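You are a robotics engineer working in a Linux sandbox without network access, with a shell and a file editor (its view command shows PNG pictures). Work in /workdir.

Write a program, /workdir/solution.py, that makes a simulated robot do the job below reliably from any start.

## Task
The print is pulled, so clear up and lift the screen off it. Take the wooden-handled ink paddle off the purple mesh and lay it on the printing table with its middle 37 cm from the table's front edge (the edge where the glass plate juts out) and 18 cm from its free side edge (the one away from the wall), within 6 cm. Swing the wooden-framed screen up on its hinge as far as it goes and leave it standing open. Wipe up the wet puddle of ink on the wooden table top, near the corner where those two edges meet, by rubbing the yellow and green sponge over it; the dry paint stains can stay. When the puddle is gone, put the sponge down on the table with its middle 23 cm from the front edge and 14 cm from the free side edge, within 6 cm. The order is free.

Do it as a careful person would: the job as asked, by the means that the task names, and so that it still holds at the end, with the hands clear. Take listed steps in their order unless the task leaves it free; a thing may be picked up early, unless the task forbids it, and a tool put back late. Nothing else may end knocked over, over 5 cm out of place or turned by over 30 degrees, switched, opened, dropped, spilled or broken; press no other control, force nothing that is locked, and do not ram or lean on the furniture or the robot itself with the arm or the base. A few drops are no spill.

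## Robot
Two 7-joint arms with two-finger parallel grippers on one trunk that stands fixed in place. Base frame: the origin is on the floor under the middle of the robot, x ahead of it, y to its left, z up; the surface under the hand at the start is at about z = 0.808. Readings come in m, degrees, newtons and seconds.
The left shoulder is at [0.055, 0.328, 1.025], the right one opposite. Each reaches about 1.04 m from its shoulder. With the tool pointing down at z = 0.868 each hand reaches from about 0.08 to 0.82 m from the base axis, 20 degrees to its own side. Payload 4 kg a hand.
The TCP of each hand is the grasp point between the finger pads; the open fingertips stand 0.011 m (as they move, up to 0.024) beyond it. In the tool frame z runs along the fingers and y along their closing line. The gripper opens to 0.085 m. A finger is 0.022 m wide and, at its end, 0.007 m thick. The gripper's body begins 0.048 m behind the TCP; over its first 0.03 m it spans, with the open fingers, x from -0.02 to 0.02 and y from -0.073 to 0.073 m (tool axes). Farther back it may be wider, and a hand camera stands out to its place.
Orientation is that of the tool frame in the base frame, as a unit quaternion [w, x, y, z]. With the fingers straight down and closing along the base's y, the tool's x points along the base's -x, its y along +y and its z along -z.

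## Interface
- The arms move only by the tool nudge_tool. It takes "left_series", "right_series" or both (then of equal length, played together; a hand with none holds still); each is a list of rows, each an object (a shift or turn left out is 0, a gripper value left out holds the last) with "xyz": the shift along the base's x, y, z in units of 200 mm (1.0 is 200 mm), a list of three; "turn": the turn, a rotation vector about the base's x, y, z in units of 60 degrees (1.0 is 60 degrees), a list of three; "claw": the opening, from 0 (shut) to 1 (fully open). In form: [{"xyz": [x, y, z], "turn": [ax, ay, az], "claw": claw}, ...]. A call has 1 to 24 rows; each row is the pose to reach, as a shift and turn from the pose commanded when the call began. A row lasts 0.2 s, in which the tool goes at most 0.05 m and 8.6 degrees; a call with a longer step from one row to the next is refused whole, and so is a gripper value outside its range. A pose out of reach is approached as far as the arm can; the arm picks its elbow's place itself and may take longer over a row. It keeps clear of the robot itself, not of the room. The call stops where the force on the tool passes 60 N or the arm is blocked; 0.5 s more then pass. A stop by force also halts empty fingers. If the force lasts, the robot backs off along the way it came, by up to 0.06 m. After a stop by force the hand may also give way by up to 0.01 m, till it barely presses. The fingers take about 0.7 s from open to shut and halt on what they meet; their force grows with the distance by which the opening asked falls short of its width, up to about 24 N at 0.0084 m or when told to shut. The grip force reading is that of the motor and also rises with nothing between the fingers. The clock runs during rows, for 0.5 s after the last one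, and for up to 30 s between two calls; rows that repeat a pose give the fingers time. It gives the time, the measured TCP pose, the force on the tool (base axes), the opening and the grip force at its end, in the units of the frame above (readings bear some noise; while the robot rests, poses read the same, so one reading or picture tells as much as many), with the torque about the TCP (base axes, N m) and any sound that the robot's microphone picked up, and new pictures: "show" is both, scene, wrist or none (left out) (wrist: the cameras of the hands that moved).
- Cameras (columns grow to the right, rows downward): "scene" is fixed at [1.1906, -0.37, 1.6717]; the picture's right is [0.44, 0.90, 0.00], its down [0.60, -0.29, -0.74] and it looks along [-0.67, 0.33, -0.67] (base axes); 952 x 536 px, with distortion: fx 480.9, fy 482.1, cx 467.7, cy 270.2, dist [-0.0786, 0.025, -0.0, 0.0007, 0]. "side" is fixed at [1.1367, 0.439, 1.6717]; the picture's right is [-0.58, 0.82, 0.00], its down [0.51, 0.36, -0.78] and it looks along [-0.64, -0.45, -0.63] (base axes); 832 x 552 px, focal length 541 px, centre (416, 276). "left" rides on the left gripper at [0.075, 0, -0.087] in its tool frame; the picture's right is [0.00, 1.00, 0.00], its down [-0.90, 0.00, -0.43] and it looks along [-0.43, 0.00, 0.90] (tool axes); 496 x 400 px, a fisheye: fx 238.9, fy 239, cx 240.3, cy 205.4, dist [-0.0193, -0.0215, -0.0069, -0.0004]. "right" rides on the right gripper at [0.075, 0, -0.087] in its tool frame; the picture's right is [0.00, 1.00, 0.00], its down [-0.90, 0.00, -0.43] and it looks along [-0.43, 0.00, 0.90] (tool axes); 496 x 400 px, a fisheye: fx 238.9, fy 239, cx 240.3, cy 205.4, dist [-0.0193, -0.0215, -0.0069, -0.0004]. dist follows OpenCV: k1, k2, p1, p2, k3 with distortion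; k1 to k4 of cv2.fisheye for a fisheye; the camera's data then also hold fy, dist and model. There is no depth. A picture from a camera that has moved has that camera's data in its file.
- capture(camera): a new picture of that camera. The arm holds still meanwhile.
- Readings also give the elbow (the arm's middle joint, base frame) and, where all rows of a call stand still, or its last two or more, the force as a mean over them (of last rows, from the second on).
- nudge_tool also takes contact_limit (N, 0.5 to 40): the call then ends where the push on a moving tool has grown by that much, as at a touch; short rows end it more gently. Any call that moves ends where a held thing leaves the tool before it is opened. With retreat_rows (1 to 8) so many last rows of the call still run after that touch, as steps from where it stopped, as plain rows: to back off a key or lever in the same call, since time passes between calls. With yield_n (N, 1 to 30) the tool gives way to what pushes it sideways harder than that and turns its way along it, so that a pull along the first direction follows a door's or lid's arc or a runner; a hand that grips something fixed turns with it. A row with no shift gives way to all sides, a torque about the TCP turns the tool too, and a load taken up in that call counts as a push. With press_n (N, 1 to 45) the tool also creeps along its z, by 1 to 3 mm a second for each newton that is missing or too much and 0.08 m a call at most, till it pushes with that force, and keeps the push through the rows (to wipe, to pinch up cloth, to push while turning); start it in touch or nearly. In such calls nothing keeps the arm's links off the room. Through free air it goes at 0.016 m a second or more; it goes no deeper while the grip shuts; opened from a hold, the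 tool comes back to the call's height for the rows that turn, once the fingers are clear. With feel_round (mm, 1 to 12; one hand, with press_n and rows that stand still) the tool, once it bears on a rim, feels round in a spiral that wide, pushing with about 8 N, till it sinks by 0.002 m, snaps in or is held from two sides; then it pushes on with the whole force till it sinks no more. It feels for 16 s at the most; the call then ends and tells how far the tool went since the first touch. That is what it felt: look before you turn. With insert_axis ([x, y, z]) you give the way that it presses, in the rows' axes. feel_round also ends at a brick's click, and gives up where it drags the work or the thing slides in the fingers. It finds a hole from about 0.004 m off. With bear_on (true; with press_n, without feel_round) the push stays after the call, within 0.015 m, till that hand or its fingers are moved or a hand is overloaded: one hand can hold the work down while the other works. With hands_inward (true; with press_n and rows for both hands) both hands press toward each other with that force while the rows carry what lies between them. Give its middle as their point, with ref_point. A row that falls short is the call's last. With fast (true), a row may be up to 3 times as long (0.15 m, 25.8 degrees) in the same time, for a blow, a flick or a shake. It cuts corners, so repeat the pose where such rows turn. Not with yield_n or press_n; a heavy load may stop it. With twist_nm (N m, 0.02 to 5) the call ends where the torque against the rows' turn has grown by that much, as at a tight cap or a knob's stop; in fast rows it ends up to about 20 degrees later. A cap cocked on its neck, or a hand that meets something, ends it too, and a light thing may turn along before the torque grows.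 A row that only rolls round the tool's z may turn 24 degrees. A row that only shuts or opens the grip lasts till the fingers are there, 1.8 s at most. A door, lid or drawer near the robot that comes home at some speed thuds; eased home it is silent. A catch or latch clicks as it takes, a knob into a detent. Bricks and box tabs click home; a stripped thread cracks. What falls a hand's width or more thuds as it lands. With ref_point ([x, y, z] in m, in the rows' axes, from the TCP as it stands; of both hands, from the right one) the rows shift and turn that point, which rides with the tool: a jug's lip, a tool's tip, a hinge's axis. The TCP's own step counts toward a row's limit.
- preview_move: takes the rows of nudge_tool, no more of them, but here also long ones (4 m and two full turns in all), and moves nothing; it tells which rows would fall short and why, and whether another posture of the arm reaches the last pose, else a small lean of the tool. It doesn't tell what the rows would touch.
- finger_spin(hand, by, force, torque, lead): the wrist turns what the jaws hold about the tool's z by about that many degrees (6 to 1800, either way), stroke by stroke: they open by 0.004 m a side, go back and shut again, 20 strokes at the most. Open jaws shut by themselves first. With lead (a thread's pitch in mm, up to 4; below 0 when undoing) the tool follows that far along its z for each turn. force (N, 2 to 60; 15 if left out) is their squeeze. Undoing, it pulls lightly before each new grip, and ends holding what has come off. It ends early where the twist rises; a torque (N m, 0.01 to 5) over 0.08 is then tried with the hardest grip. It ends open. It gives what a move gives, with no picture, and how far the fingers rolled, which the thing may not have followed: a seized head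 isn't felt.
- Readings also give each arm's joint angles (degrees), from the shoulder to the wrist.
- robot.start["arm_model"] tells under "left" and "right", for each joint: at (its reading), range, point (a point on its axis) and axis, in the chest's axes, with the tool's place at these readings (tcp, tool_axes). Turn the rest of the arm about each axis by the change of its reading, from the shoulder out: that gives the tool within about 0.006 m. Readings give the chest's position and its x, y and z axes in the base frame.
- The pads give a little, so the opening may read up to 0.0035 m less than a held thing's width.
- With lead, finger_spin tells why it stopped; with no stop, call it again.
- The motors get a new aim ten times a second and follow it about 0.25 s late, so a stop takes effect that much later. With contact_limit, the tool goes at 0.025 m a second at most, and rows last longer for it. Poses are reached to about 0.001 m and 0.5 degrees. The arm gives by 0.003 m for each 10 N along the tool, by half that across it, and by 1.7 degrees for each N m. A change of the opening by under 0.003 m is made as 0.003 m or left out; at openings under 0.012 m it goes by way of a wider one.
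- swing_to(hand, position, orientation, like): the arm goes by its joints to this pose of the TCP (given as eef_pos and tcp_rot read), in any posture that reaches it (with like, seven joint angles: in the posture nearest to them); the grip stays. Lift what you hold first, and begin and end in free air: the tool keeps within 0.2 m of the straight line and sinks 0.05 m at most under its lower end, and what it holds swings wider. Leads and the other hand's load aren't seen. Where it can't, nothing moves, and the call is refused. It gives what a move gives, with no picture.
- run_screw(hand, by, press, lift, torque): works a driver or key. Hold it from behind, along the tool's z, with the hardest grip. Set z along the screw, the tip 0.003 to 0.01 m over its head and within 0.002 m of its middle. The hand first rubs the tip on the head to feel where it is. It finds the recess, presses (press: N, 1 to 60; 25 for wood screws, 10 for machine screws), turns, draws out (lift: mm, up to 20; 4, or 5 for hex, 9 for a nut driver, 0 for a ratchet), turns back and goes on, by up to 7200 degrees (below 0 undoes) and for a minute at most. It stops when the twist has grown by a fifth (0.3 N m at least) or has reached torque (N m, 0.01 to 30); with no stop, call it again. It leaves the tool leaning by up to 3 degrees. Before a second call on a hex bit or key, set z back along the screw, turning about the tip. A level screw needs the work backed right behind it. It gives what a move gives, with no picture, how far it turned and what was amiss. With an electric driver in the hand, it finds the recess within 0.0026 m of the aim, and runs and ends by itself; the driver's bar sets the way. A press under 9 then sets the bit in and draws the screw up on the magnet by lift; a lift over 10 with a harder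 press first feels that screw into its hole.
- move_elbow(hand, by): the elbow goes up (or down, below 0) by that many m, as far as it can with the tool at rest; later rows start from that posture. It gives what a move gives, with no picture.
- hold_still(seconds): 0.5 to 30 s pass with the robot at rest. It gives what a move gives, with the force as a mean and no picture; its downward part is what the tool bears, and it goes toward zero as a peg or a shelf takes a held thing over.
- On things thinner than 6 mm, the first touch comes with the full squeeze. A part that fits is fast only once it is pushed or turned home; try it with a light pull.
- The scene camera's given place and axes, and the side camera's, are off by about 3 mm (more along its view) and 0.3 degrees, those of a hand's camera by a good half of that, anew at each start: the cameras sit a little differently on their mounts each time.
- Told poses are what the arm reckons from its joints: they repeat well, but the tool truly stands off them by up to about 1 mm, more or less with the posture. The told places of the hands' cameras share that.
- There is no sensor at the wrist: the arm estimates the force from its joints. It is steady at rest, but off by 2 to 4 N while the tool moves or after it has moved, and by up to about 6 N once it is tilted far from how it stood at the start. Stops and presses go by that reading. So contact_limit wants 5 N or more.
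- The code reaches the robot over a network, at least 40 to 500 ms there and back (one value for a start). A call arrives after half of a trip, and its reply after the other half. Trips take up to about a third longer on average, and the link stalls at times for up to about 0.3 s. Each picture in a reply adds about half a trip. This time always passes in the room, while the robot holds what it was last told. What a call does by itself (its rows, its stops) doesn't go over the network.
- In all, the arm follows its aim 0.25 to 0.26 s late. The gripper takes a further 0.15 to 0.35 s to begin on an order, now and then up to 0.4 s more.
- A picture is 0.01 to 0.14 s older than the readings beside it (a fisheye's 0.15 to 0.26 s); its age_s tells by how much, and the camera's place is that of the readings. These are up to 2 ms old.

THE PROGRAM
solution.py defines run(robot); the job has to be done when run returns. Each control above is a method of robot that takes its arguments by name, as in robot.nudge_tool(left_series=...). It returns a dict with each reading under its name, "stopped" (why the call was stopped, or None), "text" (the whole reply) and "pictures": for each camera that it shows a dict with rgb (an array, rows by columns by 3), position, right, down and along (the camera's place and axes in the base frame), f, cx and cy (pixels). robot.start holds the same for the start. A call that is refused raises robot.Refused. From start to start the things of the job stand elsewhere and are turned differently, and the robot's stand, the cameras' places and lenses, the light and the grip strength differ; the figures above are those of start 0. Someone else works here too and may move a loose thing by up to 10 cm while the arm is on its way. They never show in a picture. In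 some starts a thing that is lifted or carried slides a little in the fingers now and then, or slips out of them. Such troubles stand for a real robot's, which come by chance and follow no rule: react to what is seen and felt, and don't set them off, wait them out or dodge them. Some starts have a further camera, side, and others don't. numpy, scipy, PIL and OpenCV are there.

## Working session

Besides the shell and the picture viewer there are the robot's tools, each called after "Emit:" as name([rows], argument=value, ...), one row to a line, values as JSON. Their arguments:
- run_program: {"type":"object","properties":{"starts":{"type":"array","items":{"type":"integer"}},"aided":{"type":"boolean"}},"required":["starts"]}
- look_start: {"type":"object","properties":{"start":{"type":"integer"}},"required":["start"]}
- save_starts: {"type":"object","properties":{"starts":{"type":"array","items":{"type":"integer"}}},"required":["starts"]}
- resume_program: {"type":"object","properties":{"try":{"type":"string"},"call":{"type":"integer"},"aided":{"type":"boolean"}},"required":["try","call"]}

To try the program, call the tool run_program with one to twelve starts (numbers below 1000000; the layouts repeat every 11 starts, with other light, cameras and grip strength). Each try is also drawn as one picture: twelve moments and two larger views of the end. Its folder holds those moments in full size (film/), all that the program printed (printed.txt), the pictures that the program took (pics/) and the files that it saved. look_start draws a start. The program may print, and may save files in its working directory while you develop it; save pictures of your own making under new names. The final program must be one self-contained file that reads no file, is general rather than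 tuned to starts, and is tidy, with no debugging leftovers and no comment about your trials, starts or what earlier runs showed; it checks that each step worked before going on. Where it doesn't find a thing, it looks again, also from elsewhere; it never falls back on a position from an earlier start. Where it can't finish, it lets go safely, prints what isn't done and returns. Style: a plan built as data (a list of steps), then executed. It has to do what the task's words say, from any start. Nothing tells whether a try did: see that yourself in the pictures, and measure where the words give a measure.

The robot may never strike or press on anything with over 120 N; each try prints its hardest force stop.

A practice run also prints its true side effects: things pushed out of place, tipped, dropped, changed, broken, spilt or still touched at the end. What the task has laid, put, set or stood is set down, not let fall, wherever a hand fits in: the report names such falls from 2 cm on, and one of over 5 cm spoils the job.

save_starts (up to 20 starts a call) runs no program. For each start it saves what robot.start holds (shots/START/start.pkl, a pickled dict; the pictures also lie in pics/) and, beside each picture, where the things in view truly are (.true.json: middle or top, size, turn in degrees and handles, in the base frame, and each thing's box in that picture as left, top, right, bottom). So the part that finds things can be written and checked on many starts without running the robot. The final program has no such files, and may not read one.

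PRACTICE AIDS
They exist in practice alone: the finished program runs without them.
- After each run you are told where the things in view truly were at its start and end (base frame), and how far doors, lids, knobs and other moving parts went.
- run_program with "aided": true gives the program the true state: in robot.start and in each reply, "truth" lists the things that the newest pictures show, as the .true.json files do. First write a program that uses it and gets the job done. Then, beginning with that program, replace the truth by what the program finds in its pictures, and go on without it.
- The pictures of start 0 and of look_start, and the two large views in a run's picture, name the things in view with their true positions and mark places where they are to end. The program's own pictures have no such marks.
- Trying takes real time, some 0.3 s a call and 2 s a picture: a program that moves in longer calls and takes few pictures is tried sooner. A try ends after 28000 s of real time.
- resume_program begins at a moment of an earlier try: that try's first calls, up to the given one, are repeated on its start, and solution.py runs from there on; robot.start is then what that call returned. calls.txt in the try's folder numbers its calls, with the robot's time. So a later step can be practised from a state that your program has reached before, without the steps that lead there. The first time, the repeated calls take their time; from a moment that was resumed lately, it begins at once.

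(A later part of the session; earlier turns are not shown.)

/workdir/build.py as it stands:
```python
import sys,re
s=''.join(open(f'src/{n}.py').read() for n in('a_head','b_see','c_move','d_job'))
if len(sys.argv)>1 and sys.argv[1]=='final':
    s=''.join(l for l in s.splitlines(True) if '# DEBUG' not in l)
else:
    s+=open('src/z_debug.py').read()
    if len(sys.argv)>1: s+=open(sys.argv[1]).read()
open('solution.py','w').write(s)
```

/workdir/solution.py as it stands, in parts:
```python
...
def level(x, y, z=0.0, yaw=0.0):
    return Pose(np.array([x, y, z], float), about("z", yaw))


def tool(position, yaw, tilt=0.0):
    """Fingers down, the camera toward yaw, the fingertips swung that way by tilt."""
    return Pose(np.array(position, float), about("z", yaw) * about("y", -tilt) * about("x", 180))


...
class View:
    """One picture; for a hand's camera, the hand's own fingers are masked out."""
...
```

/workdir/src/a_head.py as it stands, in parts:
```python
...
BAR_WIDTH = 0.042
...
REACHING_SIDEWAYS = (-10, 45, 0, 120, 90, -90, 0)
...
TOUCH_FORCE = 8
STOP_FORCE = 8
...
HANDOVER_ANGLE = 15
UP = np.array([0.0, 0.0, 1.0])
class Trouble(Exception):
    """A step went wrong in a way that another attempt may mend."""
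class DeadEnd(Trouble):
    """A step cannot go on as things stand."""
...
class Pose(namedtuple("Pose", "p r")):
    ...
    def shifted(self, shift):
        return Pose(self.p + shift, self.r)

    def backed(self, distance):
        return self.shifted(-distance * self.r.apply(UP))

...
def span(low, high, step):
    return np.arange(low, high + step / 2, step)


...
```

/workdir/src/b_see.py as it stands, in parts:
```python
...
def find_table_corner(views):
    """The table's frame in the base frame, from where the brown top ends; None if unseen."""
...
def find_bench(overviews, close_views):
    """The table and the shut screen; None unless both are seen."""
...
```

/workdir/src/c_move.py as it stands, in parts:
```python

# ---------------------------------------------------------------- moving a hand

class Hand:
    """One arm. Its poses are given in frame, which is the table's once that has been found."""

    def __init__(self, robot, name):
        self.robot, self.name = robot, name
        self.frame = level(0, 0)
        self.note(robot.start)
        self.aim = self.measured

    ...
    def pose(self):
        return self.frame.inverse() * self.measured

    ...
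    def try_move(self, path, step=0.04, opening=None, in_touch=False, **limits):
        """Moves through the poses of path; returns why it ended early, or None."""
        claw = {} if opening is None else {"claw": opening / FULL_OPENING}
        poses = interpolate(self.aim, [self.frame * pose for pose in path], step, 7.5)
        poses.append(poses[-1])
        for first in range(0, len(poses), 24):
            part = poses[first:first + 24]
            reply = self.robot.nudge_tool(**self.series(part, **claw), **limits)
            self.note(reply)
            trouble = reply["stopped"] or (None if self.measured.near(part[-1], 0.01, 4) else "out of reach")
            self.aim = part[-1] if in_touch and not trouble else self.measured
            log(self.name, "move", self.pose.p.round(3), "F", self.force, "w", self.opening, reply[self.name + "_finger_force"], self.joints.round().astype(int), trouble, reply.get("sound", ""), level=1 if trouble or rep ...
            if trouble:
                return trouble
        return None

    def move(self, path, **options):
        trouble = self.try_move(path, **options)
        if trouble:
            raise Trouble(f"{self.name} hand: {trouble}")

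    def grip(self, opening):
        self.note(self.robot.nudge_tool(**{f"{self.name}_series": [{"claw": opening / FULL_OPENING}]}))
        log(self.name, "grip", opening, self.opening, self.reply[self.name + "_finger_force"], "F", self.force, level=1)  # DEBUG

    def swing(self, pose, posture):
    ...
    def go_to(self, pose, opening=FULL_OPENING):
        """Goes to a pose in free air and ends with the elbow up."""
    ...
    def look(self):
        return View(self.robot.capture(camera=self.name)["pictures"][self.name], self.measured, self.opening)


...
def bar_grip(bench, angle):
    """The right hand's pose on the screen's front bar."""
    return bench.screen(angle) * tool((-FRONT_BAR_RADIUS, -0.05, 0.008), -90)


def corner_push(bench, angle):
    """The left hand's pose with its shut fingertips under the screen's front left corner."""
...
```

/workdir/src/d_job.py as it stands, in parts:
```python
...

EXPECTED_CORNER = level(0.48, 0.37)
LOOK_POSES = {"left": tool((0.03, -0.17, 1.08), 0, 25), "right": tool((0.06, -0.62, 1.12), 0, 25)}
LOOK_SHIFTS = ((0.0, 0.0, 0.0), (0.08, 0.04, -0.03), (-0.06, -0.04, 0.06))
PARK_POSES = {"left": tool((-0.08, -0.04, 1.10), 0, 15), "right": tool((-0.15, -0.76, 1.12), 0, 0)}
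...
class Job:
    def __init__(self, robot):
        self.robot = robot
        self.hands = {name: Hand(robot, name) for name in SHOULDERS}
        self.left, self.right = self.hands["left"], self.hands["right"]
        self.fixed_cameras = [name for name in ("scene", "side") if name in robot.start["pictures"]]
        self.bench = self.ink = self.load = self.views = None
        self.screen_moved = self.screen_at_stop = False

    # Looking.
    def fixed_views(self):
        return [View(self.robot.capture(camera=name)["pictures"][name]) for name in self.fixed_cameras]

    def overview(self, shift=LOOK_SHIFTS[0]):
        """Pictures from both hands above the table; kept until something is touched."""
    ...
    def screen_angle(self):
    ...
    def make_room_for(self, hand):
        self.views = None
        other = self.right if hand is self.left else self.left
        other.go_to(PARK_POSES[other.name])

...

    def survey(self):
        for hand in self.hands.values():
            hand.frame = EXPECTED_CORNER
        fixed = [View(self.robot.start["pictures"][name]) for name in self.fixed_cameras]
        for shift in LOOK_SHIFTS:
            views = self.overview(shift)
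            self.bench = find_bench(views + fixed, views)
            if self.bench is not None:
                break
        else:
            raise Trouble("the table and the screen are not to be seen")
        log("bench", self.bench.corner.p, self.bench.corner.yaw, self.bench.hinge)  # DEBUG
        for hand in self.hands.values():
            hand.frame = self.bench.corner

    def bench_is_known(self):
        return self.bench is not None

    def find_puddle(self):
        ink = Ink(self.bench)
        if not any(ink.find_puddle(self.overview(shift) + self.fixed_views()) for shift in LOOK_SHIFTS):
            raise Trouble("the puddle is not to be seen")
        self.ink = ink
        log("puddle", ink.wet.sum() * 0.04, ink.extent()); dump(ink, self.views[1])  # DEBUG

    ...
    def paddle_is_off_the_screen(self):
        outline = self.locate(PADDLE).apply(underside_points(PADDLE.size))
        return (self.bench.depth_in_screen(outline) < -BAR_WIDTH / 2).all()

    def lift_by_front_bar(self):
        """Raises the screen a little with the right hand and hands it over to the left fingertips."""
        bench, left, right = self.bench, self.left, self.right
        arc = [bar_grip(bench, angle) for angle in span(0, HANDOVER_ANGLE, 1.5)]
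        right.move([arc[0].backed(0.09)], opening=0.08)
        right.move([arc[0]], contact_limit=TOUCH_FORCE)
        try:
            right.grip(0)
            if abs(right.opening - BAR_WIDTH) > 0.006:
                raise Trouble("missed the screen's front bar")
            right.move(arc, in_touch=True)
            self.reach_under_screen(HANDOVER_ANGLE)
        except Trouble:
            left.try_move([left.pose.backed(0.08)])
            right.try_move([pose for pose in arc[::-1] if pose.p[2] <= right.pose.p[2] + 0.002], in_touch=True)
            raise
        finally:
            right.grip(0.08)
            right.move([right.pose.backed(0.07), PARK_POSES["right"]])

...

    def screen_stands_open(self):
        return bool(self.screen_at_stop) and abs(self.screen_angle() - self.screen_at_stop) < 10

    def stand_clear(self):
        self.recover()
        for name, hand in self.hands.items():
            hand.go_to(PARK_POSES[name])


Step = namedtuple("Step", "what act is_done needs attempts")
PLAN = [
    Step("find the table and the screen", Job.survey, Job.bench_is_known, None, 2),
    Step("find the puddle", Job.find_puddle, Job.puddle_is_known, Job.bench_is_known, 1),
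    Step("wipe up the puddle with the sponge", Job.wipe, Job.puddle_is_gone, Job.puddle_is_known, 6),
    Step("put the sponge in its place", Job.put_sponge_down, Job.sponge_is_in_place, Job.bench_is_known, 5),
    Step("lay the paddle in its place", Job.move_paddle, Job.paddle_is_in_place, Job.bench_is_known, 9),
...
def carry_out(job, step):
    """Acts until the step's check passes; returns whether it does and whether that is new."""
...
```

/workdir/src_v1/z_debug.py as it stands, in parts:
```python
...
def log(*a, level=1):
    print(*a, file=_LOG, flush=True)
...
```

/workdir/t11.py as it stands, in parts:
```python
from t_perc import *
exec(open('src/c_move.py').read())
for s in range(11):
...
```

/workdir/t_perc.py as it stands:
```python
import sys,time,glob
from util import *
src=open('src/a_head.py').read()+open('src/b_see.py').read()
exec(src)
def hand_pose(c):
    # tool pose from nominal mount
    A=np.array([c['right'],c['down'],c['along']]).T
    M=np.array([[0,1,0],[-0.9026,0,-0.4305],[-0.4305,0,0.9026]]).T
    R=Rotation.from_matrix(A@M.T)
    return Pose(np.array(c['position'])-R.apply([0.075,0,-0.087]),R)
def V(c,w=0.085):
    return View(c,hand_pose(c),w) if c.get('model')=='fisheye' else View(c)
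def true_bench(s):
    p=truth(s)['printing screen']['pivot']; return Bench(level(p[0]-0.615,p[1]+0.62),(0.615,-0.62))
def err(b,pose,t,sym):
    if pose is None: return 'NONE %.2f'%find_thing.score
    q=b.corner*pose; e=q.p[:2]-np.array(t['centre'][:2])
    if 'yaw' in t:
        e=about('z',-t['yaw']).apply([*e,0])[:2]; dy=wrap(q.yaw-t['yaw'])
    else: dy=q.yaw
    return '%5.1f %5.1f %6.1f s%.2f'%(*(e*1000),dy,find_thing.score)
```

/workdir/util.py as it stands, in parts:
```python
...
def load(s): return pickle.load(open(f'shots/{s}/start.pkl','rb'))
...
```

```bash
cd /workdir && python - <<'E'
s=open('src/d_job.py').read()
a=s.index("    def lift_by_front_bar"); b=s.index("    def screen_stands_open")
s=s[:a]+'''    def lower_screen(self, hand, grip, lowest):
        """Lets the screen down along its arc from wherever the hand bears it."""
        arc = [grip(self.bench, angle) for angle in span(lowest, 80, 1.5)[::-1]]
        hand.try_move([hand.pose] + [pose for pose in arc if pose.p[2] <= hand.pose.p[2]], in_touch=True)

    def lift_by_front_bar(self):
        """Raises the screen a little with the right hand and hands it over to the left fingertips."""
        left, right = self.left, self.right
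        arc = [bar_grip(self.bench, angle) for angle in span(0, HANDOVER_ANGLE, 1.5)]
        right.move([arc[0].backed(0.09)], opening=0.08)
        right.move([arc[0]], contact_limit=TOUCH_FORCE)
        try:
            right.grip(0)
            if abs(right.opening - BAR_WIDTH) > 0.006:
                raise Trouble("missed the screen's front bar")
            right.move(arc, in_touch=True)
            self.reach_under_screen(HANDOVER_ANGLE)
        except Trouble:
            left.try_move([left.pose.backed(0.08)])
            self.lower_screen(right, bar_grip, 0)
            raise
        finally:
            right.grip(0.08)
            right.move([right.pose.backed(0.07), PARK_POSES["right"]])

    def reach_under_screen(self, angle):
        below = corner_push(self.bench, angle - 2)
        self.left.move([below.backed(0.08)])
        self.left.move([below], contact_limit=TOUCH_FORCE)
        self.left.move([corner_push(self.bench, angle - 0.1)], step=0.005, in_touch=True)

    def push_to_stop(self, angle):
        """Pushes the screen on from this angle; returns the angle at which it stops twice running."""
        left, angles = self.left, span(angle, 80, 0.25)
        track = [corner_push(self.bench, a) for a in angles]

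        def reached():
            return np.argmin([np.linalg.norm(pose.p - left.pose.p) for pose in track])

        try:
            left.move([pose for pose, a in zip(track[::6], angles[::6]) if a <= max(55, angle)], in_touch=True)
            stops = []
            for _ in range(6):
                first = reached()
                left.move([track[max(first - 6, 0)]], in_touch=True)
                ending = left.try_move(track[first::4], in_touch=True, contact_limit=STOP_FORCE)
                stops.append(angles[reached()])
                log("push", stops[-1], ending)  # DEBUG
                if ending in (None, OUT_OF_REACH):
                    break
                if len(stops) > 1 and abs(stops[-1] - stops[-2]) < 0.6:
                    return stops[-1]
            raise Trouble("did not feel the screen's stop")
        except Trouble:
            self.lower_screen(left, corner_push, 5)
            raise

    def open_screen(self):
        angle = self.screen_angle() if self.screen_moved else 0
        shut = angle < HANDOVER_ANGLE
        if shut and not self.paddle_is_off_the_screen():
            raise DeadEnd("the paddle still lies on the screen")
        angle = max(angle - 10, HANDOVER_ANGLE)
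        self.make_room_for(self.left)
        self.left.go_to(LOOK_POSES["left"], opening=0)
        self.left.swing(corner_push(self.bench, HANDOVER_ANGLE).backed(0.1).shifted(0.05 * UP), REACHING_SIDEWAYS)
        self.screen_moved, self.stop_angle = True, None
        try:
            if shut:
                self.lift_by_front_bar()
            else:
                self.reach_under_screen(angle)
            self.stop_angle = self.push_to_stop(angle)
        finally:
            self.left.move([self.left.pose.backed(0.03), self.left.pose.backed(0.1)], step=0.015)

'''+s[b:]
s=s.replace("        self.bench = self.ink = self.load = self.views = None\n        self.screen_moved = self.screen_at_stop = False\n","        self.bench = self.ink = self.load = self.views = self.stop_angle = None\n        self.screen_moved = False\n")
s=s.replace("return bool(self.screen_at_stop) and abs(self.screen_angle() - self.screen_at_stop) < 10","return self.stop_angle is not None and abs(self.screen_angle() - self.stop_angle) < 10")
open('src/d_job.py','w').write(s)
s=open('src/c_move.py').read()
s=s.replace('else "out of reach")','else OUT_OF_REACH)')
s=s.replace('''# ---------------------------------------------------------------- moving a hand
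''','''# ---------------------------------------------------------------- moving a hand

OUT_OF_REACH = "out of reach"

''')
open('src/c_move.py','w').write(s)
E
cat > h_screen.py <<'E'


def run(robot):
    job = Job(robot)
    job.fixed_cameras = ["scene"]
    for hand in job.hands.values():
        hand.frame = EXPECTED_CORNER
    job.bench = find_bench(job.overview() + job.fixed_views(), job.overview())
    for hand in job.hands.values():
        hand.frame = job.bench.corner
    under, tm, n = job.reach_under_screen, job.left.try_move, [0, 0, 0]
    def tm2(path, **k):
        if k.get("in_touch") and len(path) > 20 and not n[0]:
            n[0] = 1
            tm(path[:17], **k)
            return "staged failure at 40"
        r = tm(path, **k)
        if k.get("in_touch") and k.get("contact_limit") and n[1] < 1:
            n[1] += 1
            return None
        return r
    job.left.try_move = tm2
    print(carry_out(job, PLAN[5]))
    job.stand_clear()
E
python build.py h_screen.py
```

```text
(no output)
```

Emit:
resume_program(try="013_start53", call=87)

```text
start 53: the program ran to its end; ended at 449 s after 70 calls; force stops 0; side effects: none; picture: runs/017_start53/film.png
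truly, at the start (base frame, m): ink paddle middle [0.868, -0.17, 0.816], turned -147.0 degrees; left side of the printing table top [0.76, 0.24, 0.8], turned -90.0 degrees; printing screen middle [0.819, -0.203, 0.825], turned to -0.0 degrees (shut 0.0, open 68.0); sponge middle [0.871, 0.338, 0.816]
truly, at the end (base frame, m): ink paddle middle [0.898, 0.238, 0.806], turned -158.0 degrees; left side of the printing table top [0.76, 0.24, 0.8], turned -90.0 degrees; printing screen middle [1.016, -0.203, 1.132], turned to 68.0 degrees (shut 0.0, open 68.0); sponge middle [0.759, 0.28, 0.816]; black shirt panel middle [0.704, -0.256, 0.805], its own corners [[0.44, -0.056, 0.805], [0.436, -0.454, 0.805], [0.969, -0.428, 0.805], [0.969, -0.091, 0.805]], 100% lying open
truly, parts that move: printing screen turns from 0 (shut) to 68 (open) degrees: -0 at the start, -0 to 68 on the way, 68 at the end
swing the screen open: left hand: staged failure at 40
swing the screen open: did not feel the screen's stop
(True, True)
```

```bash
cd /workdir && cut -c1-170 runs/017_start53/log.txt | sed -n 15,70p
```

```text
right grip 0.08 0.0809 0.0 F [-0.8  2.4 -0.4]
right move [-0.151 -0.76   1.12 ] F [0.5 2.2 2.5] w 0.0809 0.0 [ 3  1  5 92  0 87  2] None 
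left move [ 0.099 -0.375  1.191] F [ 5.1  0.5 -3.7] w 0.0 20.4 [ -4  29 -11 110  58 -68 -30] None 
left move [-0.013 -0.367  0.852] F [ 5.  -0.2 -3.3] w 0.0 20.6 [ -7  70  -4 107  86 -86  -2] None 
left move [-0.013 -0.366  0.852] F [ 4.4 -1.  -4.5] w 0.0 20.9 [ -7  70  -4 107  86 -86  -2] None 
left move [-0.03  -0.268  0.853] F [ 2.9 -0.8 -0.5] w 0.0 20.8 [-17  70   2 107  98 -92  -3] None 
left move [-0.038 -0.228  0.913] F [ 5.4  0.8 -1.3] w 0.0 21.0 [-21  62   4 109 102 -96  -8] None 
== swing the screen open 1 284.4
left move [ 0.15 -0.27  1.2 ] F [ 5.2  1.4 -1. ] w 0.0853 0.0 [ -6  23  -2 109  58 -58 -38] None 
left move [ 0.031 -0.17   1.079] F [ 3.5 -0.4  0.7] w 0.0853 0.1 [  57   15   58   95  165  -52 -175] None 
left swing [ 19  11   9  94   3  51 -12] None
screen angle 0.0 [0.92 0.33 0.14 0.07 0.07 0.05 0.05 0.06 0.07 0.08 0.07 0.  ]
locate ink paddle table [ 0.366 -0.18   0.8  ] base [0.9016 0.2386] yaw -160.8 pitch 0 score 0.79
left grip 0 0.0 21.4 F [ 4.1  0.7 -0.1]
left swing [-17  48   1 112  97 -93 -20] None
right move [-0.01 -0.67  0.93] F [-0.4  1.5  2.2] w 0.0809 0.1 [ 18  28  13  92  -7  61 -93] None 
right move [-0.011 -0.67   0.84 ] F [0.7 2.3 3.8] w 0.0809 0.1 [ 17  35  12  99 -10  46 -91] None 
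right grip 0 0.0432 27.4 F [-1.2  0.   2.1]
right move [ 0.012 -0.67   1.001] F [-5.3  1.9 -1. ] w 0.0429 27.1 [ 15  38  14  62  -9  95 -93] None 
left move [-0.021 -0.289  0.939] F [ 5.1 -0.1  0.6] w 0.0 22.0 [-16  58  -1 111  95 -90 -11] None 
left move [-0.007 -0.367  0.939] F [ 5.3  1.4 -2. ] w 0.0 22.0 [ -8  58  -5 111  86 -85 -10] None 
left move [-0.003 -0.367  0.958] F [ 4.5  0.4 -7. ] w 0.0 21.7 [ -8  55  -5 111  86 -84 -13] None 
right grip 0.08 0.0809 0.3 F [0.6 2.  1. ]
right move [-0.15  -0.759  1.119] F [1.  2.  1.3] w 0.0809 0.0 [ 0  1  3 92  0 87  2] None 
left move [ 0.174 -0.379  1.274] F [ 2.2  0.8 -1.6] w 0.0 21.9 [  0  27 -12  98  46 -54 -32] None 
left move [ 0.211 -0.38   1.305] F [ 3.7 -0.4 -0.9] w 0.0 21.9 [  3  28 -12  91  42 -47 -32] None 
left move [ 0.198 -0.381  1.296] F [ 6.1  0.7 -2.5] w 0.0 22.3 [  2  27 -12  94  43 -49 -32] None 
left move [ 0.336 -0.387  1.383] F [ 3.6  1.8 -0.6] w 0.0 21.8 [ 14  38  -5  62  26 -27 -24] stopped in row 16 (left hand): the force on the tool changed by as much as wa
push 67.75 None
left move [ 0.067 -0.373  1.143] F [3.2 0.1 1.5] w 0.0 21.6 [ -7  34 -11 114  64 -74 -26] None 
left move [-0.013 -0.367  0.853] F [ 4.7 -0.8 -1.2] w 0.0 21.4 [ -8  71  -6 107  87 -85  -2] None 
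left move [-0.031 -0.268  0.853] F [ 6.5 -1.4 -1.9] w 0.0 21.5 [-17  70   1 107  98 -92  -2] None 
left move [-0.038 -0.228  0.913] F [ 2.9  0.1 -1.2] w 0.0 21.9 [-21  62   4 109 102 -95  -8] None 
== swing the screen open 2 377.0
left move [ 0.15 -0.27  1.2 ] F [ 4.2 -1.2 -1.5] w 0.0853 0.1 [ -6  23  -3 109  58 -58 -38] None 
left move [ 0.03  -0.17   1.079] F [ 2.9 -1.2  1.3] w 0.0853 0.1 [  59   15   61   95  165  -52 -175] None 
left swing [ 15  11   4  94   5  52 -13] None
screen angle 70.0 [0.02 0.02 0.02 0.02 0.02 0.02 0.13 0.24 0.33 0.66 0.39 0.34]
left grip 0 0.0 22.8 F [ 4.2 -0.2 -0.2]
left swing [-17  48   0 112  97 -93 -20] None
left move [ 0.183 -0.335  1.314] F [3.5 1.4 0.2] w 0.0 22.6 [  2  22  -8 100  38 -51 -30] None 
left move [ 0.245 -0.383  1.33 ] F [ 2.5  1.7 -2.5] w 0.0 22.9 [  7  30  -9  84  38 -42 -30] None 
left move [ 0.263 -0.383  1.341] F [ 3.1  1.6 -2.7] w 0.0 22.7 [  8  31  -8  80  36 -39 -30] None 
left move [ 0.263 -0.383  1.342] F [ 3.3  1.7 -2.6] w 0.0 22.6 [  8  31  -8  80  36 -39 -30] None 
left move [ 0.263 -0.383  1.342] F [ 3.3  1.7 -2.6] w 0.0 23.0 [  8  31  -8  80  36 -39 -30] None 
left move [ 0.336 -0.385  1.382] F [ 1.1  1.1 -2.1] w 0.0 22.7 [ 14  38  -4  62  25 -27 -23] stopped in row 10 (left hand): the force on the tool changed by as much as wa
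push 67.75 stopped in row 10 (left hand): the force on the tool changed by as much as was asked; the commanded pose now lies on the row's line, as far along as the tool g
left move [ 0.322 -0.387  1.374] F [5.3 2.3 0.5] w 0.0 23.0 [ 12  37  -6  66  28 -30 -25] None 
left move [ 0.336 -0.388  1.383] F [ 2.3  2.1 -1.6] w 0.0 22.9 [ 13  38  -5  61  28 -27 -25] stopped in row 2 (left hand): the force on the tool changed by as much as was
push 67.75 stopped in row 2 (left hand): the force on the tool changed by as much as was asked; the commanded pose now lies on the row's line, as far along as the tool go
left move [ 0.251 -0.34   1.358] F [ 4.4  1.7 -0.7] w 0.0 22.6 [ 10  26  -4  87  23 -40 -20] None 
left move [ 0.149 -0.271  1.199] F [ 4.1 -0.1  0.8] w 0.0853 0.1 [ -8  24  -6 110  57 -58 -36] None 
left move [ 0.03  -0.169  1.081] F [ 2.6 -1.6  0.3] w 0.0853 0.1 [  58   15   59   95  165  -53 -176] None 
left swing [ 19  10   9  94   3  51 -12] None
screen angle 70.0 [0.02 0.02 0.02 0.02 0.02 0.02 0.13 0.24 0.33 0.66 0.39 0.34]
left move [-0.081 -0.041  1.101] F [ 5.1 -0.1 -0.3] w 0.0853 0.2 [ 6  1 16 98 -3 67 10] None 
```

```bash
cd /workdir && cat > t17.py <<'E'
from t_perc import *
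for s in range(int(sys.argv[1]),40,2):
    d=load(s); b=true_bench(s); P=d['pictures']; o=[]
    for names in (('left','right','scene','side'),('left','right','scene'),('scene',)):
        c=find_table_corner([V(P[n]) for n in names])
        o.append('None %.2f'%find_table_corner.score if c is None else '%4.0f %4.0f %3.0f s%.2f'%(*((c.p-b.corner.p)[:2]*1000),c.yaw,find_table_corner.score))
    print('%2d'%s,' | '.join('%-22s'%x for x in o))
E
python t17.py 0 > a.txt & python t17.py 1 > b.txt; wait; paste a.txt b.txt
```

```text
 0   -6    0   0 s0.63    |   -6   -4   0 s0.62    |   -6   -4   0 s0.88   	 1    1    1  -2 s0.55    |    1   -3  -2 s0.54    |    8  -10   0 s0.77   
 2    1    5  -2 s0.55    |   -8   -2   0 s0.47    |    1    5  -2 s0.59   	 3    4    8  -2 s0.60    |   -1    4  -2 s0.62    |    2   -6   0 s0.73   
 4   -4   -6   0 s0.51    |   -8   -6   0 s0.52    |    4  -10   0 s0.80   	 5   -8   -4   0 s0.60    |   -8   -4   0 s0.64    |   -8   -4   0 s0.91   
 6    2    0   0 s0.44    |    5   14  -2 s0.39    |    6    4   0 s0.58   	 7   -4   -2   0 s0.57    |   -4   -2   0 s0.55    |    0   -2   0 s0.78   
 8   -2   -2   0 s0.62    |   -2   -6   0 s0.57    |    2   10   0 s0.58   	 9   -2    0   0 s0.51    |   -6   -4   0 s0.47    |   14   -4   0 s0.74   
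10   -6   -2   0 s0.59    |   -6   -6   0 s0.52    |    2  -10   0 s0.81   	11   -6   -4   0 s0.69    |   -6    0   0 s0.65    |   -2    0   0 s0.82   
12   -4    2   0 s0.46    |   -8   -2   0 s0.51    |   -4    2   0 s0.55   	13   -4   -6   0 s0.67    |   -8   -6   0 s0.63    |   -8   -6   0 s0.81   
14   -0    8  -2 s0.51    |   -0    8  -2 s0.47    |   -2    6   0 s0.74   	15   -8    2   0 s0.51    |   -8    2   0 s0.46    |    1    5  -2 s0.56   
16    0    0   0 s0.71    |   -4    0   0 s0.71    |    4    0   0 s0.82   	17   -6   -4   0 s0.70    |  -10   -8   0 s0.70    |   -6   -8   0 s0.93   
18   -4    2   0 s0.62    |   -8   -2   0 s0.60    |   -4    2   0 s0.84   	19    3   -1  -2 s0.70    |    3   -5  -2 s0.67    |   -2  -22   0 s0.96   
20   -2   -4   0 s0.68    |   -6    0   0 s0.69    |   -2    0   0 s0.84   	21   -2   -6   0 s0.66    |   -1    4  -2 s0.59    |    2   -6   0 s0.82   
22   -6    0   0 s0.47    |   -6    0   0 s0.46    |   14    0   0 s0.69   	23   -4   -2   0 s0.45    |   -8   -6   0 s0.43    |    8  -14   0 s0.51   
24   -4   -2   0 s0.67    |    1    5  -2 s0.62    |    0    2   0 s0.80   	25   -6   -2   0 s0.63    |   -1    4  -2 s0.51    |    2    2   0 s0.74   
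26    0   -2   0 s0.62    |   -4   -2   0 s0.61    |    4   -2   0 s0.82   	27   -4   -4   0 s0.58    |   -8    4   0 s0.48    |    0    8   0 s0.65   
28   -6    0   0 s0.70    |   -6    0   0 s0.71    |   -6    0   0 s0.90   	29   -8   -2   0 s0.57    |    1    5  -2 s0.51    |    0    6   0 s0.76   
30   -2   -2   0 s0.69    |   -2   -6   0 s0.70    |    6   -2   0 s0.88   	31    2    0   0 s0.44    |   -8   -6   2 s0.36    |   10    0   0 s0.64   
32   -6   -6   0 s0.55    |  -10   -6   0 s0.54    |    2   -6   0 s0.76   	33   -2    0   0 s0.59    |   -2    0   0 s0.57    |   -2    0   0 s0.77   
34   -8   -2   0 s0.58    |   -8   -2   0 s0.59    |   -8    2   0 s0.80   	35   -8   -2   0 s0.60    |   -4   -6   0 s0.61    |    0   -6   0 s0.90   
36   -6   -2   0 s0.53    |   -5    4  -2 s0.46    |   -6    2   0 s0.72   	37    1    5  -2 s0.44    |   -3    6  -2 s0.45    |    4  -10   0 s0.68   
38   -4   -4   0 s0.73    |   -4   -4   0 s0.70    |   -4   -4   0 s0.82   	39   -3    6  -2 s0.65    |  -10   -4   0 s0.65    |   -6    0   0 s0.86   
```

```bash
cd /workdir && python - <<'E'
s=open('src/d_job.py').read()
s=s.replace("EXPECTED_CORNER = level(0.48, 0.37)\n","SEARCH_TILTS = (20, 40)\n")
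a=s.index("    def survey(self)"); b=s.index("    def bench_is_known")
s=s[:a]+'''    def work_from(self, corner):
        for hand in self.hands.values():
            hand.frame = corner

    def find_table(self):
        """Finds the table roughly; if the fixed cameras do not show it, the hands look ahead as well."""
        corner = find_table_corner(self.first_views)
        for tilt in SEARCH_TILTS:
            if corner is None:
                for hand in self.hands.values():
                    hand.go_to(tool(hand.pose.p, 0, tilt))
                corner = find_table_corner([self.left.look(), self.right.look(), *self.fixed_views()])
        if corner is None:
            raise DeadEnd("the table is not to be seen")
        self.work_from(corner)

    def table_is_known(self):
        return self.left.frame is not BASE

    def find_screen(self):
        for shift in LOOK_SHIFTS:
            views = self.overview(shift)
            self.bench = find_bench(views + self.first_views, views)
            if self.bench is not None:
                log("bench", self.bench.corner.p, self.bench.corner.yaw, self.bench.hinge)  # DEBUG
                self.work_from(self.bench.corner)
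                return
        raise DeadEnd("the screen is not to be seen")

'''+s[b:]
s=s.replace("bench_is_known","screen_is_known")
s=s.replace('''        self.bench = self.ink = self.load''','''        self.first_views = [View(robot.start["pictures"][name]) for name in self.fixed_cameras]
        self.bench = self.ink = self.load''')
s=s.replace('''    Step("find the table and the screen", Job.survey, Job.screen_is_known, None, 2),
''','''    Step("find the table", Job.find_table, Job.table_is_known, None, 2),
    Step("find the screen", Job.find_screen, Job.screen_is_known, Job.table_is_known, 2),
''')
s=s.replace('''        for name, hand in self.hands.items():
            hand.go_to(PARK_POSES[name])
''','''        if self.table_is_known():
            for name, hand in self.hands.items():
                hand.go_to(PARK_POSES[name])
''')
s=s.replace('raise Trouble("the puddle is not to be seen")','raise DeadEnd("the puddle is not to be seen")')
s=s.replace("Job.puddle_is_known, Job.screen_is_known, 1)","Job.puddle_is_known, Job.screen_is_known, 2)")
open('src/d_job.py','w').write(s)
s=open('src/c_move.py').read()
s=s.replace("self.frame = level(0, 0)","self.frame = BASE").replace('OUT_OF_REACH = "out of reach"\n','BASE = level(0, 0)\nOUT_OF_REACH = "out of reach"\n')
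open('src/c_move.py','w').write(s)
E
python build.py final && wc -l solution.py && awk 'length>120{print FILENAME": "FNR": "length}' solution.py; python -m pyflakes solution.py 2>&1 | head; sed -n '/^# -* the job/,$p' solution.py
```

```text
1128 solution.py
python3.13: No module named pyflakes
# ---------------------------------------------------------------- the job

Load = namedtuple("Load", "hand kind hold opening")

SEARCH_TILTS = (20, 40)
LOOK_POSES = {"left": tool((0.03, -0.17, 1.08), 0, 25), "right": tool((0.06, -0.62, 1.12), 0, 25)}
LOOK_SHIFTS = ((0.0, 0.0, 0.0), (0.08, 0.04, -0.03), (-0.06, -0.04, 0.06))
PARK_POSES = {"left": tool((-0.08, -0.04, 1.10), 0, 15), "right": tool((-0.15, -0.76, 1.12), 0, 0)}
INK_WATCH_POSE = tool((0.11, -0.48, 1.0), 90, 45)
SCREEN_WATCH_POSE = tool((0.15, -0.27, 1.20), -42, 90)
SPONGE_ASIDE = (0.27, -0.085, TABLE_Z + 0.015)

# Places where things are easy to grasp; the paddle goes by the one on the mesh if no single grasp will do.
HANDY_ON_MESH = (0.17, -0.54)
HANDY_ON_TABLE = {SPONGE: (0.20, -0.10), PADDLE: (0.365, -0.205)}

SPONGE_DESTINATIONS = [Destination("left", SPONGE_GOAL, (20, 0, -20, 45, -45))]
PADDLE_DESTINATIONS = [Destination("left", PADDLE_GOAL, (22, 12, 30, 0, -12)),
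                       Destination("right", HANDY_ON_MESH, (-32, -20, -45)),
                       Destination("left", HANDY_ON_MESH, (-32, -45))]


class Job:
    def __init__(self, robot):
        self.robot = robot
        self.hands = {name: Hand(robot, name) for name in SHOULDERS}
        self.left, self.right = self.hands["left"], self.hands["right"]
        self.fixed_cameras = [name for name in ("scene", "side") if name in robot.start["pictures"]]
        self.first_views = [View(robot.start["pictures"][name]) for name in self.fixed_cameras]
        self.bench = self.ink = self.load = self.views = self.stop_angle = None
        self.screen_moved = False

    # Looking.

    def fixed_views(self):
        return [View(self.robot.capture(camera=name)["pictures"][name]) for name in self.fixed_cameras]

    def overview(self, shift=LOOK_SHIFTS[0]):
        """Pictures from both hands above the table; kept until something is touched."""
        if self.views is None or self.views[0] != shift:
            poses = {name: pose.shifted(shift) for name, pose in LOOK_POSES.items()}
            if self.screen_moved:
                poses["right"] = PARK_POSES["right"]
            for name in ("left", "right"):
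                self.hands[name].go_to(poses[name])
            self.views = shift, [self.left.look(), self.right.look()]
        return self.views[1]

    def locate(self, kind):
        """Where a thing lies now; looks from other places and with other cameras if need be."""
        self.bench.things.pop(kind, None)
        for shift, with_fixed in product(LOOK_SHIFTS, (False, True)):
            lying = find_thing(self.overview(shift) + (self.fixed_views() if with_fixed else []), self.bench, kind)
            if lying is not None:
                self.bench.things[kind] = lying
                return lying
        raise DeadEnd(f"the {kind.name} is not to be seen")

    def lies_at(self, kind, spot):
        return self.load is None and np.linalg.norm(self.locate(kind).p[:2] - spot) < GOAL_TOLERANCE

    def screen_angle(self):
        self.right.go_to(PARK_POSES["right"])
        for shift in LOOK_SHIFTS:
            self.left.move([SCREEN_WATCH_POSE.shifted(shift)], opening=FULL_OPENING)
            angle = find_screen_angle([self.left.look(), *self.fixed_views()], self.bench)
            self.left.go_to(LOOK_POSES["left"])
            if angle is not None:
                return angle
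        raise Trouble("the screen is not to be seen")

    # Handling loose things.

    def make_room_for(self, hand):
        self.views = None
        other = self.right if hand is self.left else self.left
        other.go_to(PARK_POSES[other.name])

    def choose_transfer(self, kind, lying, destinations):
        on_mesh = self.bench.depth_in_screen(lying.p) > 0
        for destination in destinations if on_mesh else destinations[:1]:
            hand = self.hands[destination.hand]
            for transfer in transfers(self.bench, hand, kind, lying, destination)[:5]:
                grasp = transfer.grasp.pose
                release = transfer.target * lying.inverse() * grasp
                self.make_room_for(hand)
                if hand.can_follow([grasp.backed(HOVER), grasp, grasp.shifted(0.05 * UP), release]):
                    return transfer
        return None

    def look_closely(self, hand, kind, expected):
        """The thing's pose from the hand above it, since it may have been moved meanwhile."""
        lying = find_again(hand.look(), self.bench, kind, expected)
        if lying is None:
            raise Trouble(f"the {kind.name} is no longer where it was")
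        self.bench.things[kind] = lying
        return lying

    def drag(self, kind, lying):
        """Slides a thing that cannot be grasped where it lies toward a handier place."""
        on_mesh = self.bench.depth_in_screen(lying.p) > 0
        hand, spot = (self.right, HANDY_ON_MESH) if on_mesh else (self.left, HANDY_ON_TABLE[kind])
        self.make_room_for(hand)
        for _ in range(4):
            start, end = next(drag_strokes(self.bench, hand.name, kind, lying, spot), (None, None))
            if start is None or start.near(end, 0.015, 1):
                break
            if hand.pose.near(start.backed(HOVER), 0.025, 20):
                hand.move([start.shifted(0.04 * UP), start.shifted(0.02 * UP)], step=0.02, opening=0)
                hand.try_move([start], contact_limit=TOUCH_FORCE)
                higher = max(hand.pose.p[2] - 0.002 - start.p[2], 0) * UP
                hand.try_move([start.shifted(higher), end.shifted(higher)], step=0.012)
                hand.move([hand.pose.shifted(HOVER * UP)])
                return
            hand.move([start.backed(HOVER)], opening=FULL_OPENING)
            lying = self.look_closely(hand, kind, lying)
        raise DeadEnd(f"the {kind.name} is out of reach")

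    def pick_up(self, kind, destinations):
        """Grasps a thing so that it can be put down at one of the destinations; returns that pose."""
        lying, last_look = self.locate(kind), None
        for _ in range(8):
            transfer = self.choose_transfer(kind, lying, destinations)
            if transfer is None:
                self.drag(kind, lying)
                lying, last_look = self.locate(kind), None
                continue
            hand, grasp, target = transfer
            hand.move([grasp.pose.backed(HOVER)], opening=grasp.opening)
            if last_look and last_look[0] is hand and last_look[1].near(lying, 0.025, 12):
                break
            last_look, lying = (hand, lying), self.look_closely(hand, kind, lying)
        else:
            raise Trouble(f"found no way to grasp the {kind.name}")
        hand.move([grasp.pose], contact_limit=TOUCH_FORCE)
        self.load = Load(hand, kind, lying.inverse() * grasp.pose, grasp.opening)
        hand.grip(kind.squeeze)
        self.check_hold()
        return target

    def check_hold(self):
        hand, kind = self.load[:2]
        if not hand.holds(kind):
            raise Trouble(f"the {kind.name} is not in the hand")

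    def carry(self, target):
        """Takes the held thing to just above target, close over whatever lies on the way."""
        hand, kind, hold, _ = self.load
        start = hand.pose * hold.inverse()
        track = interpolate(start, [start, target], 0.015, 5)
        points = np.concatenate([underside_points(kind.size), hold.apply(gripper_points(hand.opening))])
        rises = np.array([self.bench.rise_needed(pose.apply(points), kind, 0.012) for pose in track])
        apart = abs(np.subtract.outer(range(len(track)), range(len(track))))
        rises = (rises - 0.012 * np.maximum(apart - 1, 0)).max(axis=1) + CARRY_CLEARANCE
        hand.move([pose.shifted(max(rise, 0) * UP) * hold for pose, rise in zip(track, rises)], step=0.02)
        self.check_hold()

    def put_down(self, target):
        hand, _, hold, _ = self.load
        hand.try_move([target.shifted(0.001 * UP) * hold], contact_limit=TOUCH_FORCE)
        self.let_go()

    def let_go(self):
        hand, opening = self.load.hand, self.load.opening
        self.load = self.views = None
        hand.grip(opening)
        hand.move([hand.pose.backed(0.04), hand.pose.backed(0.04).shifted(0.06 * UP)], step=0.02)

    def recover(self):
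        """Sets down what is still held, right where it is, and lifts the hands off the work."""
        self.views = None
        if self.load is not None:
            hand, kind, hold, _ = self.load
            if hand.holds(kind):
                carried = hand.pose * hold.inverse()
                gap = -self.bench.rise_needed(carried.apply(underside_points(kind.size)), kind, 0)
                self.put_down(carried.shifted(-gap * UP))
            else:
                self.let_go()
        for hand in self.hands.values():
            if hand.pose.p[2] < 0.9:
                hand.move([hand.pose.backed(0.04), hand.pose.backed(0.04).shifted(0.06 * UP)], step=0.02)

    # The steps and their checks.

    def work_from(self, corner):
        for hand in self.hands.values():
            hand.frame = corner

    def find_table(self):
        """Finds the table roughly; if the fixed cameras do not show it, the hands look ahead as well."""
        corner = find_table_corner(self.first_views)
        for tilt in SEARCH_TILTS:
            if corner is None:
                for hand in self.hands.values():
                    hand.go_to(tool(hand.pose.p, 0, tilt))
                corner = find_table_corner([self.left.look(), self.right.look(), *self.fixed_views()])
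        if corner is None:
            raise DeadEnd("the table is not to be seen")
        self.work_from(corner)

    def table_is_known(self):
        return self.left.frame is not BASE

    def find_screen(self):
        for shift in LOOK_SHIFTS:
            views = self.overview(shift)
            self.bench = find_bench(views + self.first_views, views)
            if self.bench is not None:
                self.work_from(self.bench.corner)
                return
        raise DeadEnd("the screen is not to be seen")

    def screen_is_known(self):
        return self.bench is not None

    def find_puddle(self):
        ink = Ink(self.bench)
        if not any(ink.find_puddle(self.overview(shift) + self.fixed_views()) for shift in LOOK_SHIFTS):
            raise DeadEnd("the puddle is not to be seen")
        self.ink = ink

    def puddle_is_known(self):
        return self.ink is not None

    def wipe(self):
        self.pick_up(SPONGE, SPONGE_DESTINATIONS)
        hand, hold = self.load.hand, self.load.hold
        for _ in range(5):
            track = [level(x, y, TABLE_Z, -hold.yaw) for x, y in spiral(*self.ink.extent())]
            self.carry(track[0])
            hand.try_move([track[0] * hold], step=0.005, in_touch=True, contact_limit=15)
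            hand.move([pose * hold for pose in track], in_touch=True)
            self.carry(level(*SPONGE_ASIDE, -25 - hold.yaw))
            self.right.move([INK_WATCH_POSE])
            views = [self.right.look(), *self.fixed_views()]
            self.ink.update(views, just_rubbed=True)
            if not self.ink.wet.any():
                return
        raise Trouble("ink is left after rubbing")

    def puddle_is_gone(self):
        if self.load is None and not self.ink.wet.any():
            self.ink.update(self.overview()[:1])
        return not self.ink.wet.any()

    def put_sponge_down(self):
        if self.load is None:
            target = self.pick_up(SPONGE, SPONGE_DESTINATIONS)
        else:
            target = level(*SPONGE_GOAL, TABLE_Z, SPONGE_DESTINATIONS[0].tool_yaws[0] - self.load.hold.yaw)
        self.carry(target)
        self.put_down(target)

    def sponge_is_in_place(self):
        return self.lies_at(SPONGE, SPONGE_GOAL)

    def move_paddle(self):
        target = self.pick_up(PADDLE, PADDLE_DESTINATIONS)
        self.carry(target)
        self.put_down(target)

    def paddle_is_in_place(self):
        return self.lies_at(PADDLE, PADDLE_GOAL)

    def paddle_is_off_the_screen(self):
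        outline = self.locate(PADDLE).apply(underside_points(PADDLE.size))
        return (self.bench.depth_in_screen(outline) < -BAR_WIDTH / 2).all()

    def lower_screen(self, hand, grip, lowest):
        """Lets the screen down along its arc from wherever the hand bears it."""
        arc = [grip(self.bench, angle) for angle in span(lowest, 80, 1.5)[::-1]]
        hand.try_move([hand.pose] + [pose for pose in arc if pose.p[2] <= hand.pose.p[2]], in_touch=True)

    def lift_by_front_bar(self):
        """Raises the screen a little with the right hand and hands it over to the left fingertips."""
        left, right = self.left, self.right
        arc = [bar_grip(self.bench, angle) for angle in span(0, HANDOVER_ANGLE, 1.5)]
        right.move([arc[0].backed(0.09)], opening=0.08)
        right.move([arc[0]], contact_limit=TOUCH_FORCE)
        try:
            right.grip(0)
            if abs(right.opening - BAR_WIDTH) > 0.006:
                raise Trouble("missed the screen's front bar")
            right.move(arc, in_touch=True)
            self.reach_under_screen(HANDOVER_ANGLE)
        except Trouble:
            left.try_move([left.pose.backed(0.08)])
            self.lower_screen(right, bar_grip, 0)
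            raise
        finally:
            right.grip(0.08)
            right.move([right.pose.backed(0.07), PARK_POSES["right"]])

    def reach_under_screen(self, angle):
        below = corner_push(self.bench, angle - 2)
        self.left.move([below.backed(0.08)])
        self.left.move([below], contact_limit=TOUCH_FORCE)
        self.left.move([corner_push(self.bench, angle - 0.1)], step=0.005, in_touch=True)

    def push_to_stop(self, angle):
        """Pushes the screen on from this angle; returns the angle at which it stops twice running."""
        left, angles = self.left, span(angle, 80, 0.25)
        track = [corner_push(self.bench, a) for a in angles]

        def reached():
            return np.argmin([np.linalg.norm(pose.p - left.pose.p) for pose in track])

        try:
            left.move([pose for pose, a in zip(track[::6], angles[::6]) if a <= max(55, angle)], in_touch=True)
            stops = []
            for _ in range(6):
                first = reached()
                left.move([track[max(first - 6, 0)]], in_touch=True)
                ending = left.try_move(track[first::4], in_touch=True, contact_limit=STOP_FORCE)
                stops.append(angles[reached()])
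                if ending in (None, OUT_OF_REACH):
                    break
                if len(stops) > 1 and abs(stops[-1] - stops[-2]) < 0.6:
                    return stops[-1]
            raise Trouble("did not feel the screen's stop")
        except Trouble:
            self.lower_screen(left, corner_push, 5)
            raise

    def open_screen(self):
        angle = self.screen_angle() if self.screen_moved else 0
        shut = angle < HANDOVER_ANGLE
        if shut and not self.paddle_is_off_the_screen():
            raise DeadEnd("the paddle still lies on the screen")
        angle = max(angle - 10, HANDOVER_ANGLE)
        self.make_room_for(self.left)
        self.left.go_to(LOOK_POSES["left"], opening=0)
        self.left.swing(corner_push(self.bench, HANDOVER_ANGLE).backed(0.1).shifted(0.05 * UP), REACHING_SIDEWAYS)
        self.screen_moved, self.stop_angle = True, None
        try:
            if shut:
                self.lift_by_front_bar()
            else:
                self.reach_under_screen(angle)
            self.stop_angle = self.push_to_stop(angle)
        finally:
            self.left.move([self.left.pose.backed(0.03), self.left.pose.backed(0.1)], step=0.015)

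    def screen_stands_open(self):
        return self.stop_angle is not None and abs(self.screen_angle() - self.stop_angle) < 10

    def stand_clear(self):
        self.recover()
        if self.table_is_known():
            for name, hand in self.hands.items():
                hand.go_to(PARK_POSES[name])


Step = namedtuple("Step", "what act is_done needs attempts")

PLAN = [
    Step("find the table", Job.find_table, Job.table_is_known, None, 2),
    Step("find the screen", Job.find_screen, Job.screen_is_known, Job.table_is_known, 2),
    Step("find the puddle", Job.find_puddle, Job.puddle_is_known, Job.screen_is_known, 2),
    Step("wipe up the puddle with the sponge", Job.wipe, Job.puddle_is_gone, Job.puddle_is_known, 6),
    Step("put the sponge in its place", Job.put_sponge_down, Job.sponge_is_in_place, Job.screen_is_known, 5),
    Step("lay the paddle in its place", Job.move_paddle, Job.paddle_is_in_place, Job.screen_is_known, 9),
    Step("swing the screen open", Job.open_screen, Job.screen_stands_open, Job.screen_is_known, 3),
]


def carry_out(job, step):
    """Acts until the step's check passes; returns whether it does and whether that is new."""
    if step.needs is not None and not step.needs(job):
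        return False, False
    for attempt in range(step.attempts + 1):
        try:
            if step.is_done(job):
                return True, attempt > 0
            if attempt < step.attempts:
                step.act(job)
        except (Trouble, job.robot.Refused) as trouble:
            print(f"{step.what}: {trouble}")
            with suppress(Trouble, job.robot.Refused):
                job.recover()
            if isinstance(trouble, DeadEnd):
                break
    return False, False


def run(robot):
    """Goes through the plan, and again until a whole pass finds nothing more that it can do."""
    job = Job(robot)
    for _ in range(4):
        results = [carry_out(job, step) for step in PLAN]
        if not any(new for _, new in results):
            break
    with suppress(Trouble, robot.Refused):
        job.stand_clear()
    undone = [step.what for step, (done, _) in zip(PLAN, results) if not done]
    print("Not done: " + "; ".join(undone) if undone else "The job is done.")
```

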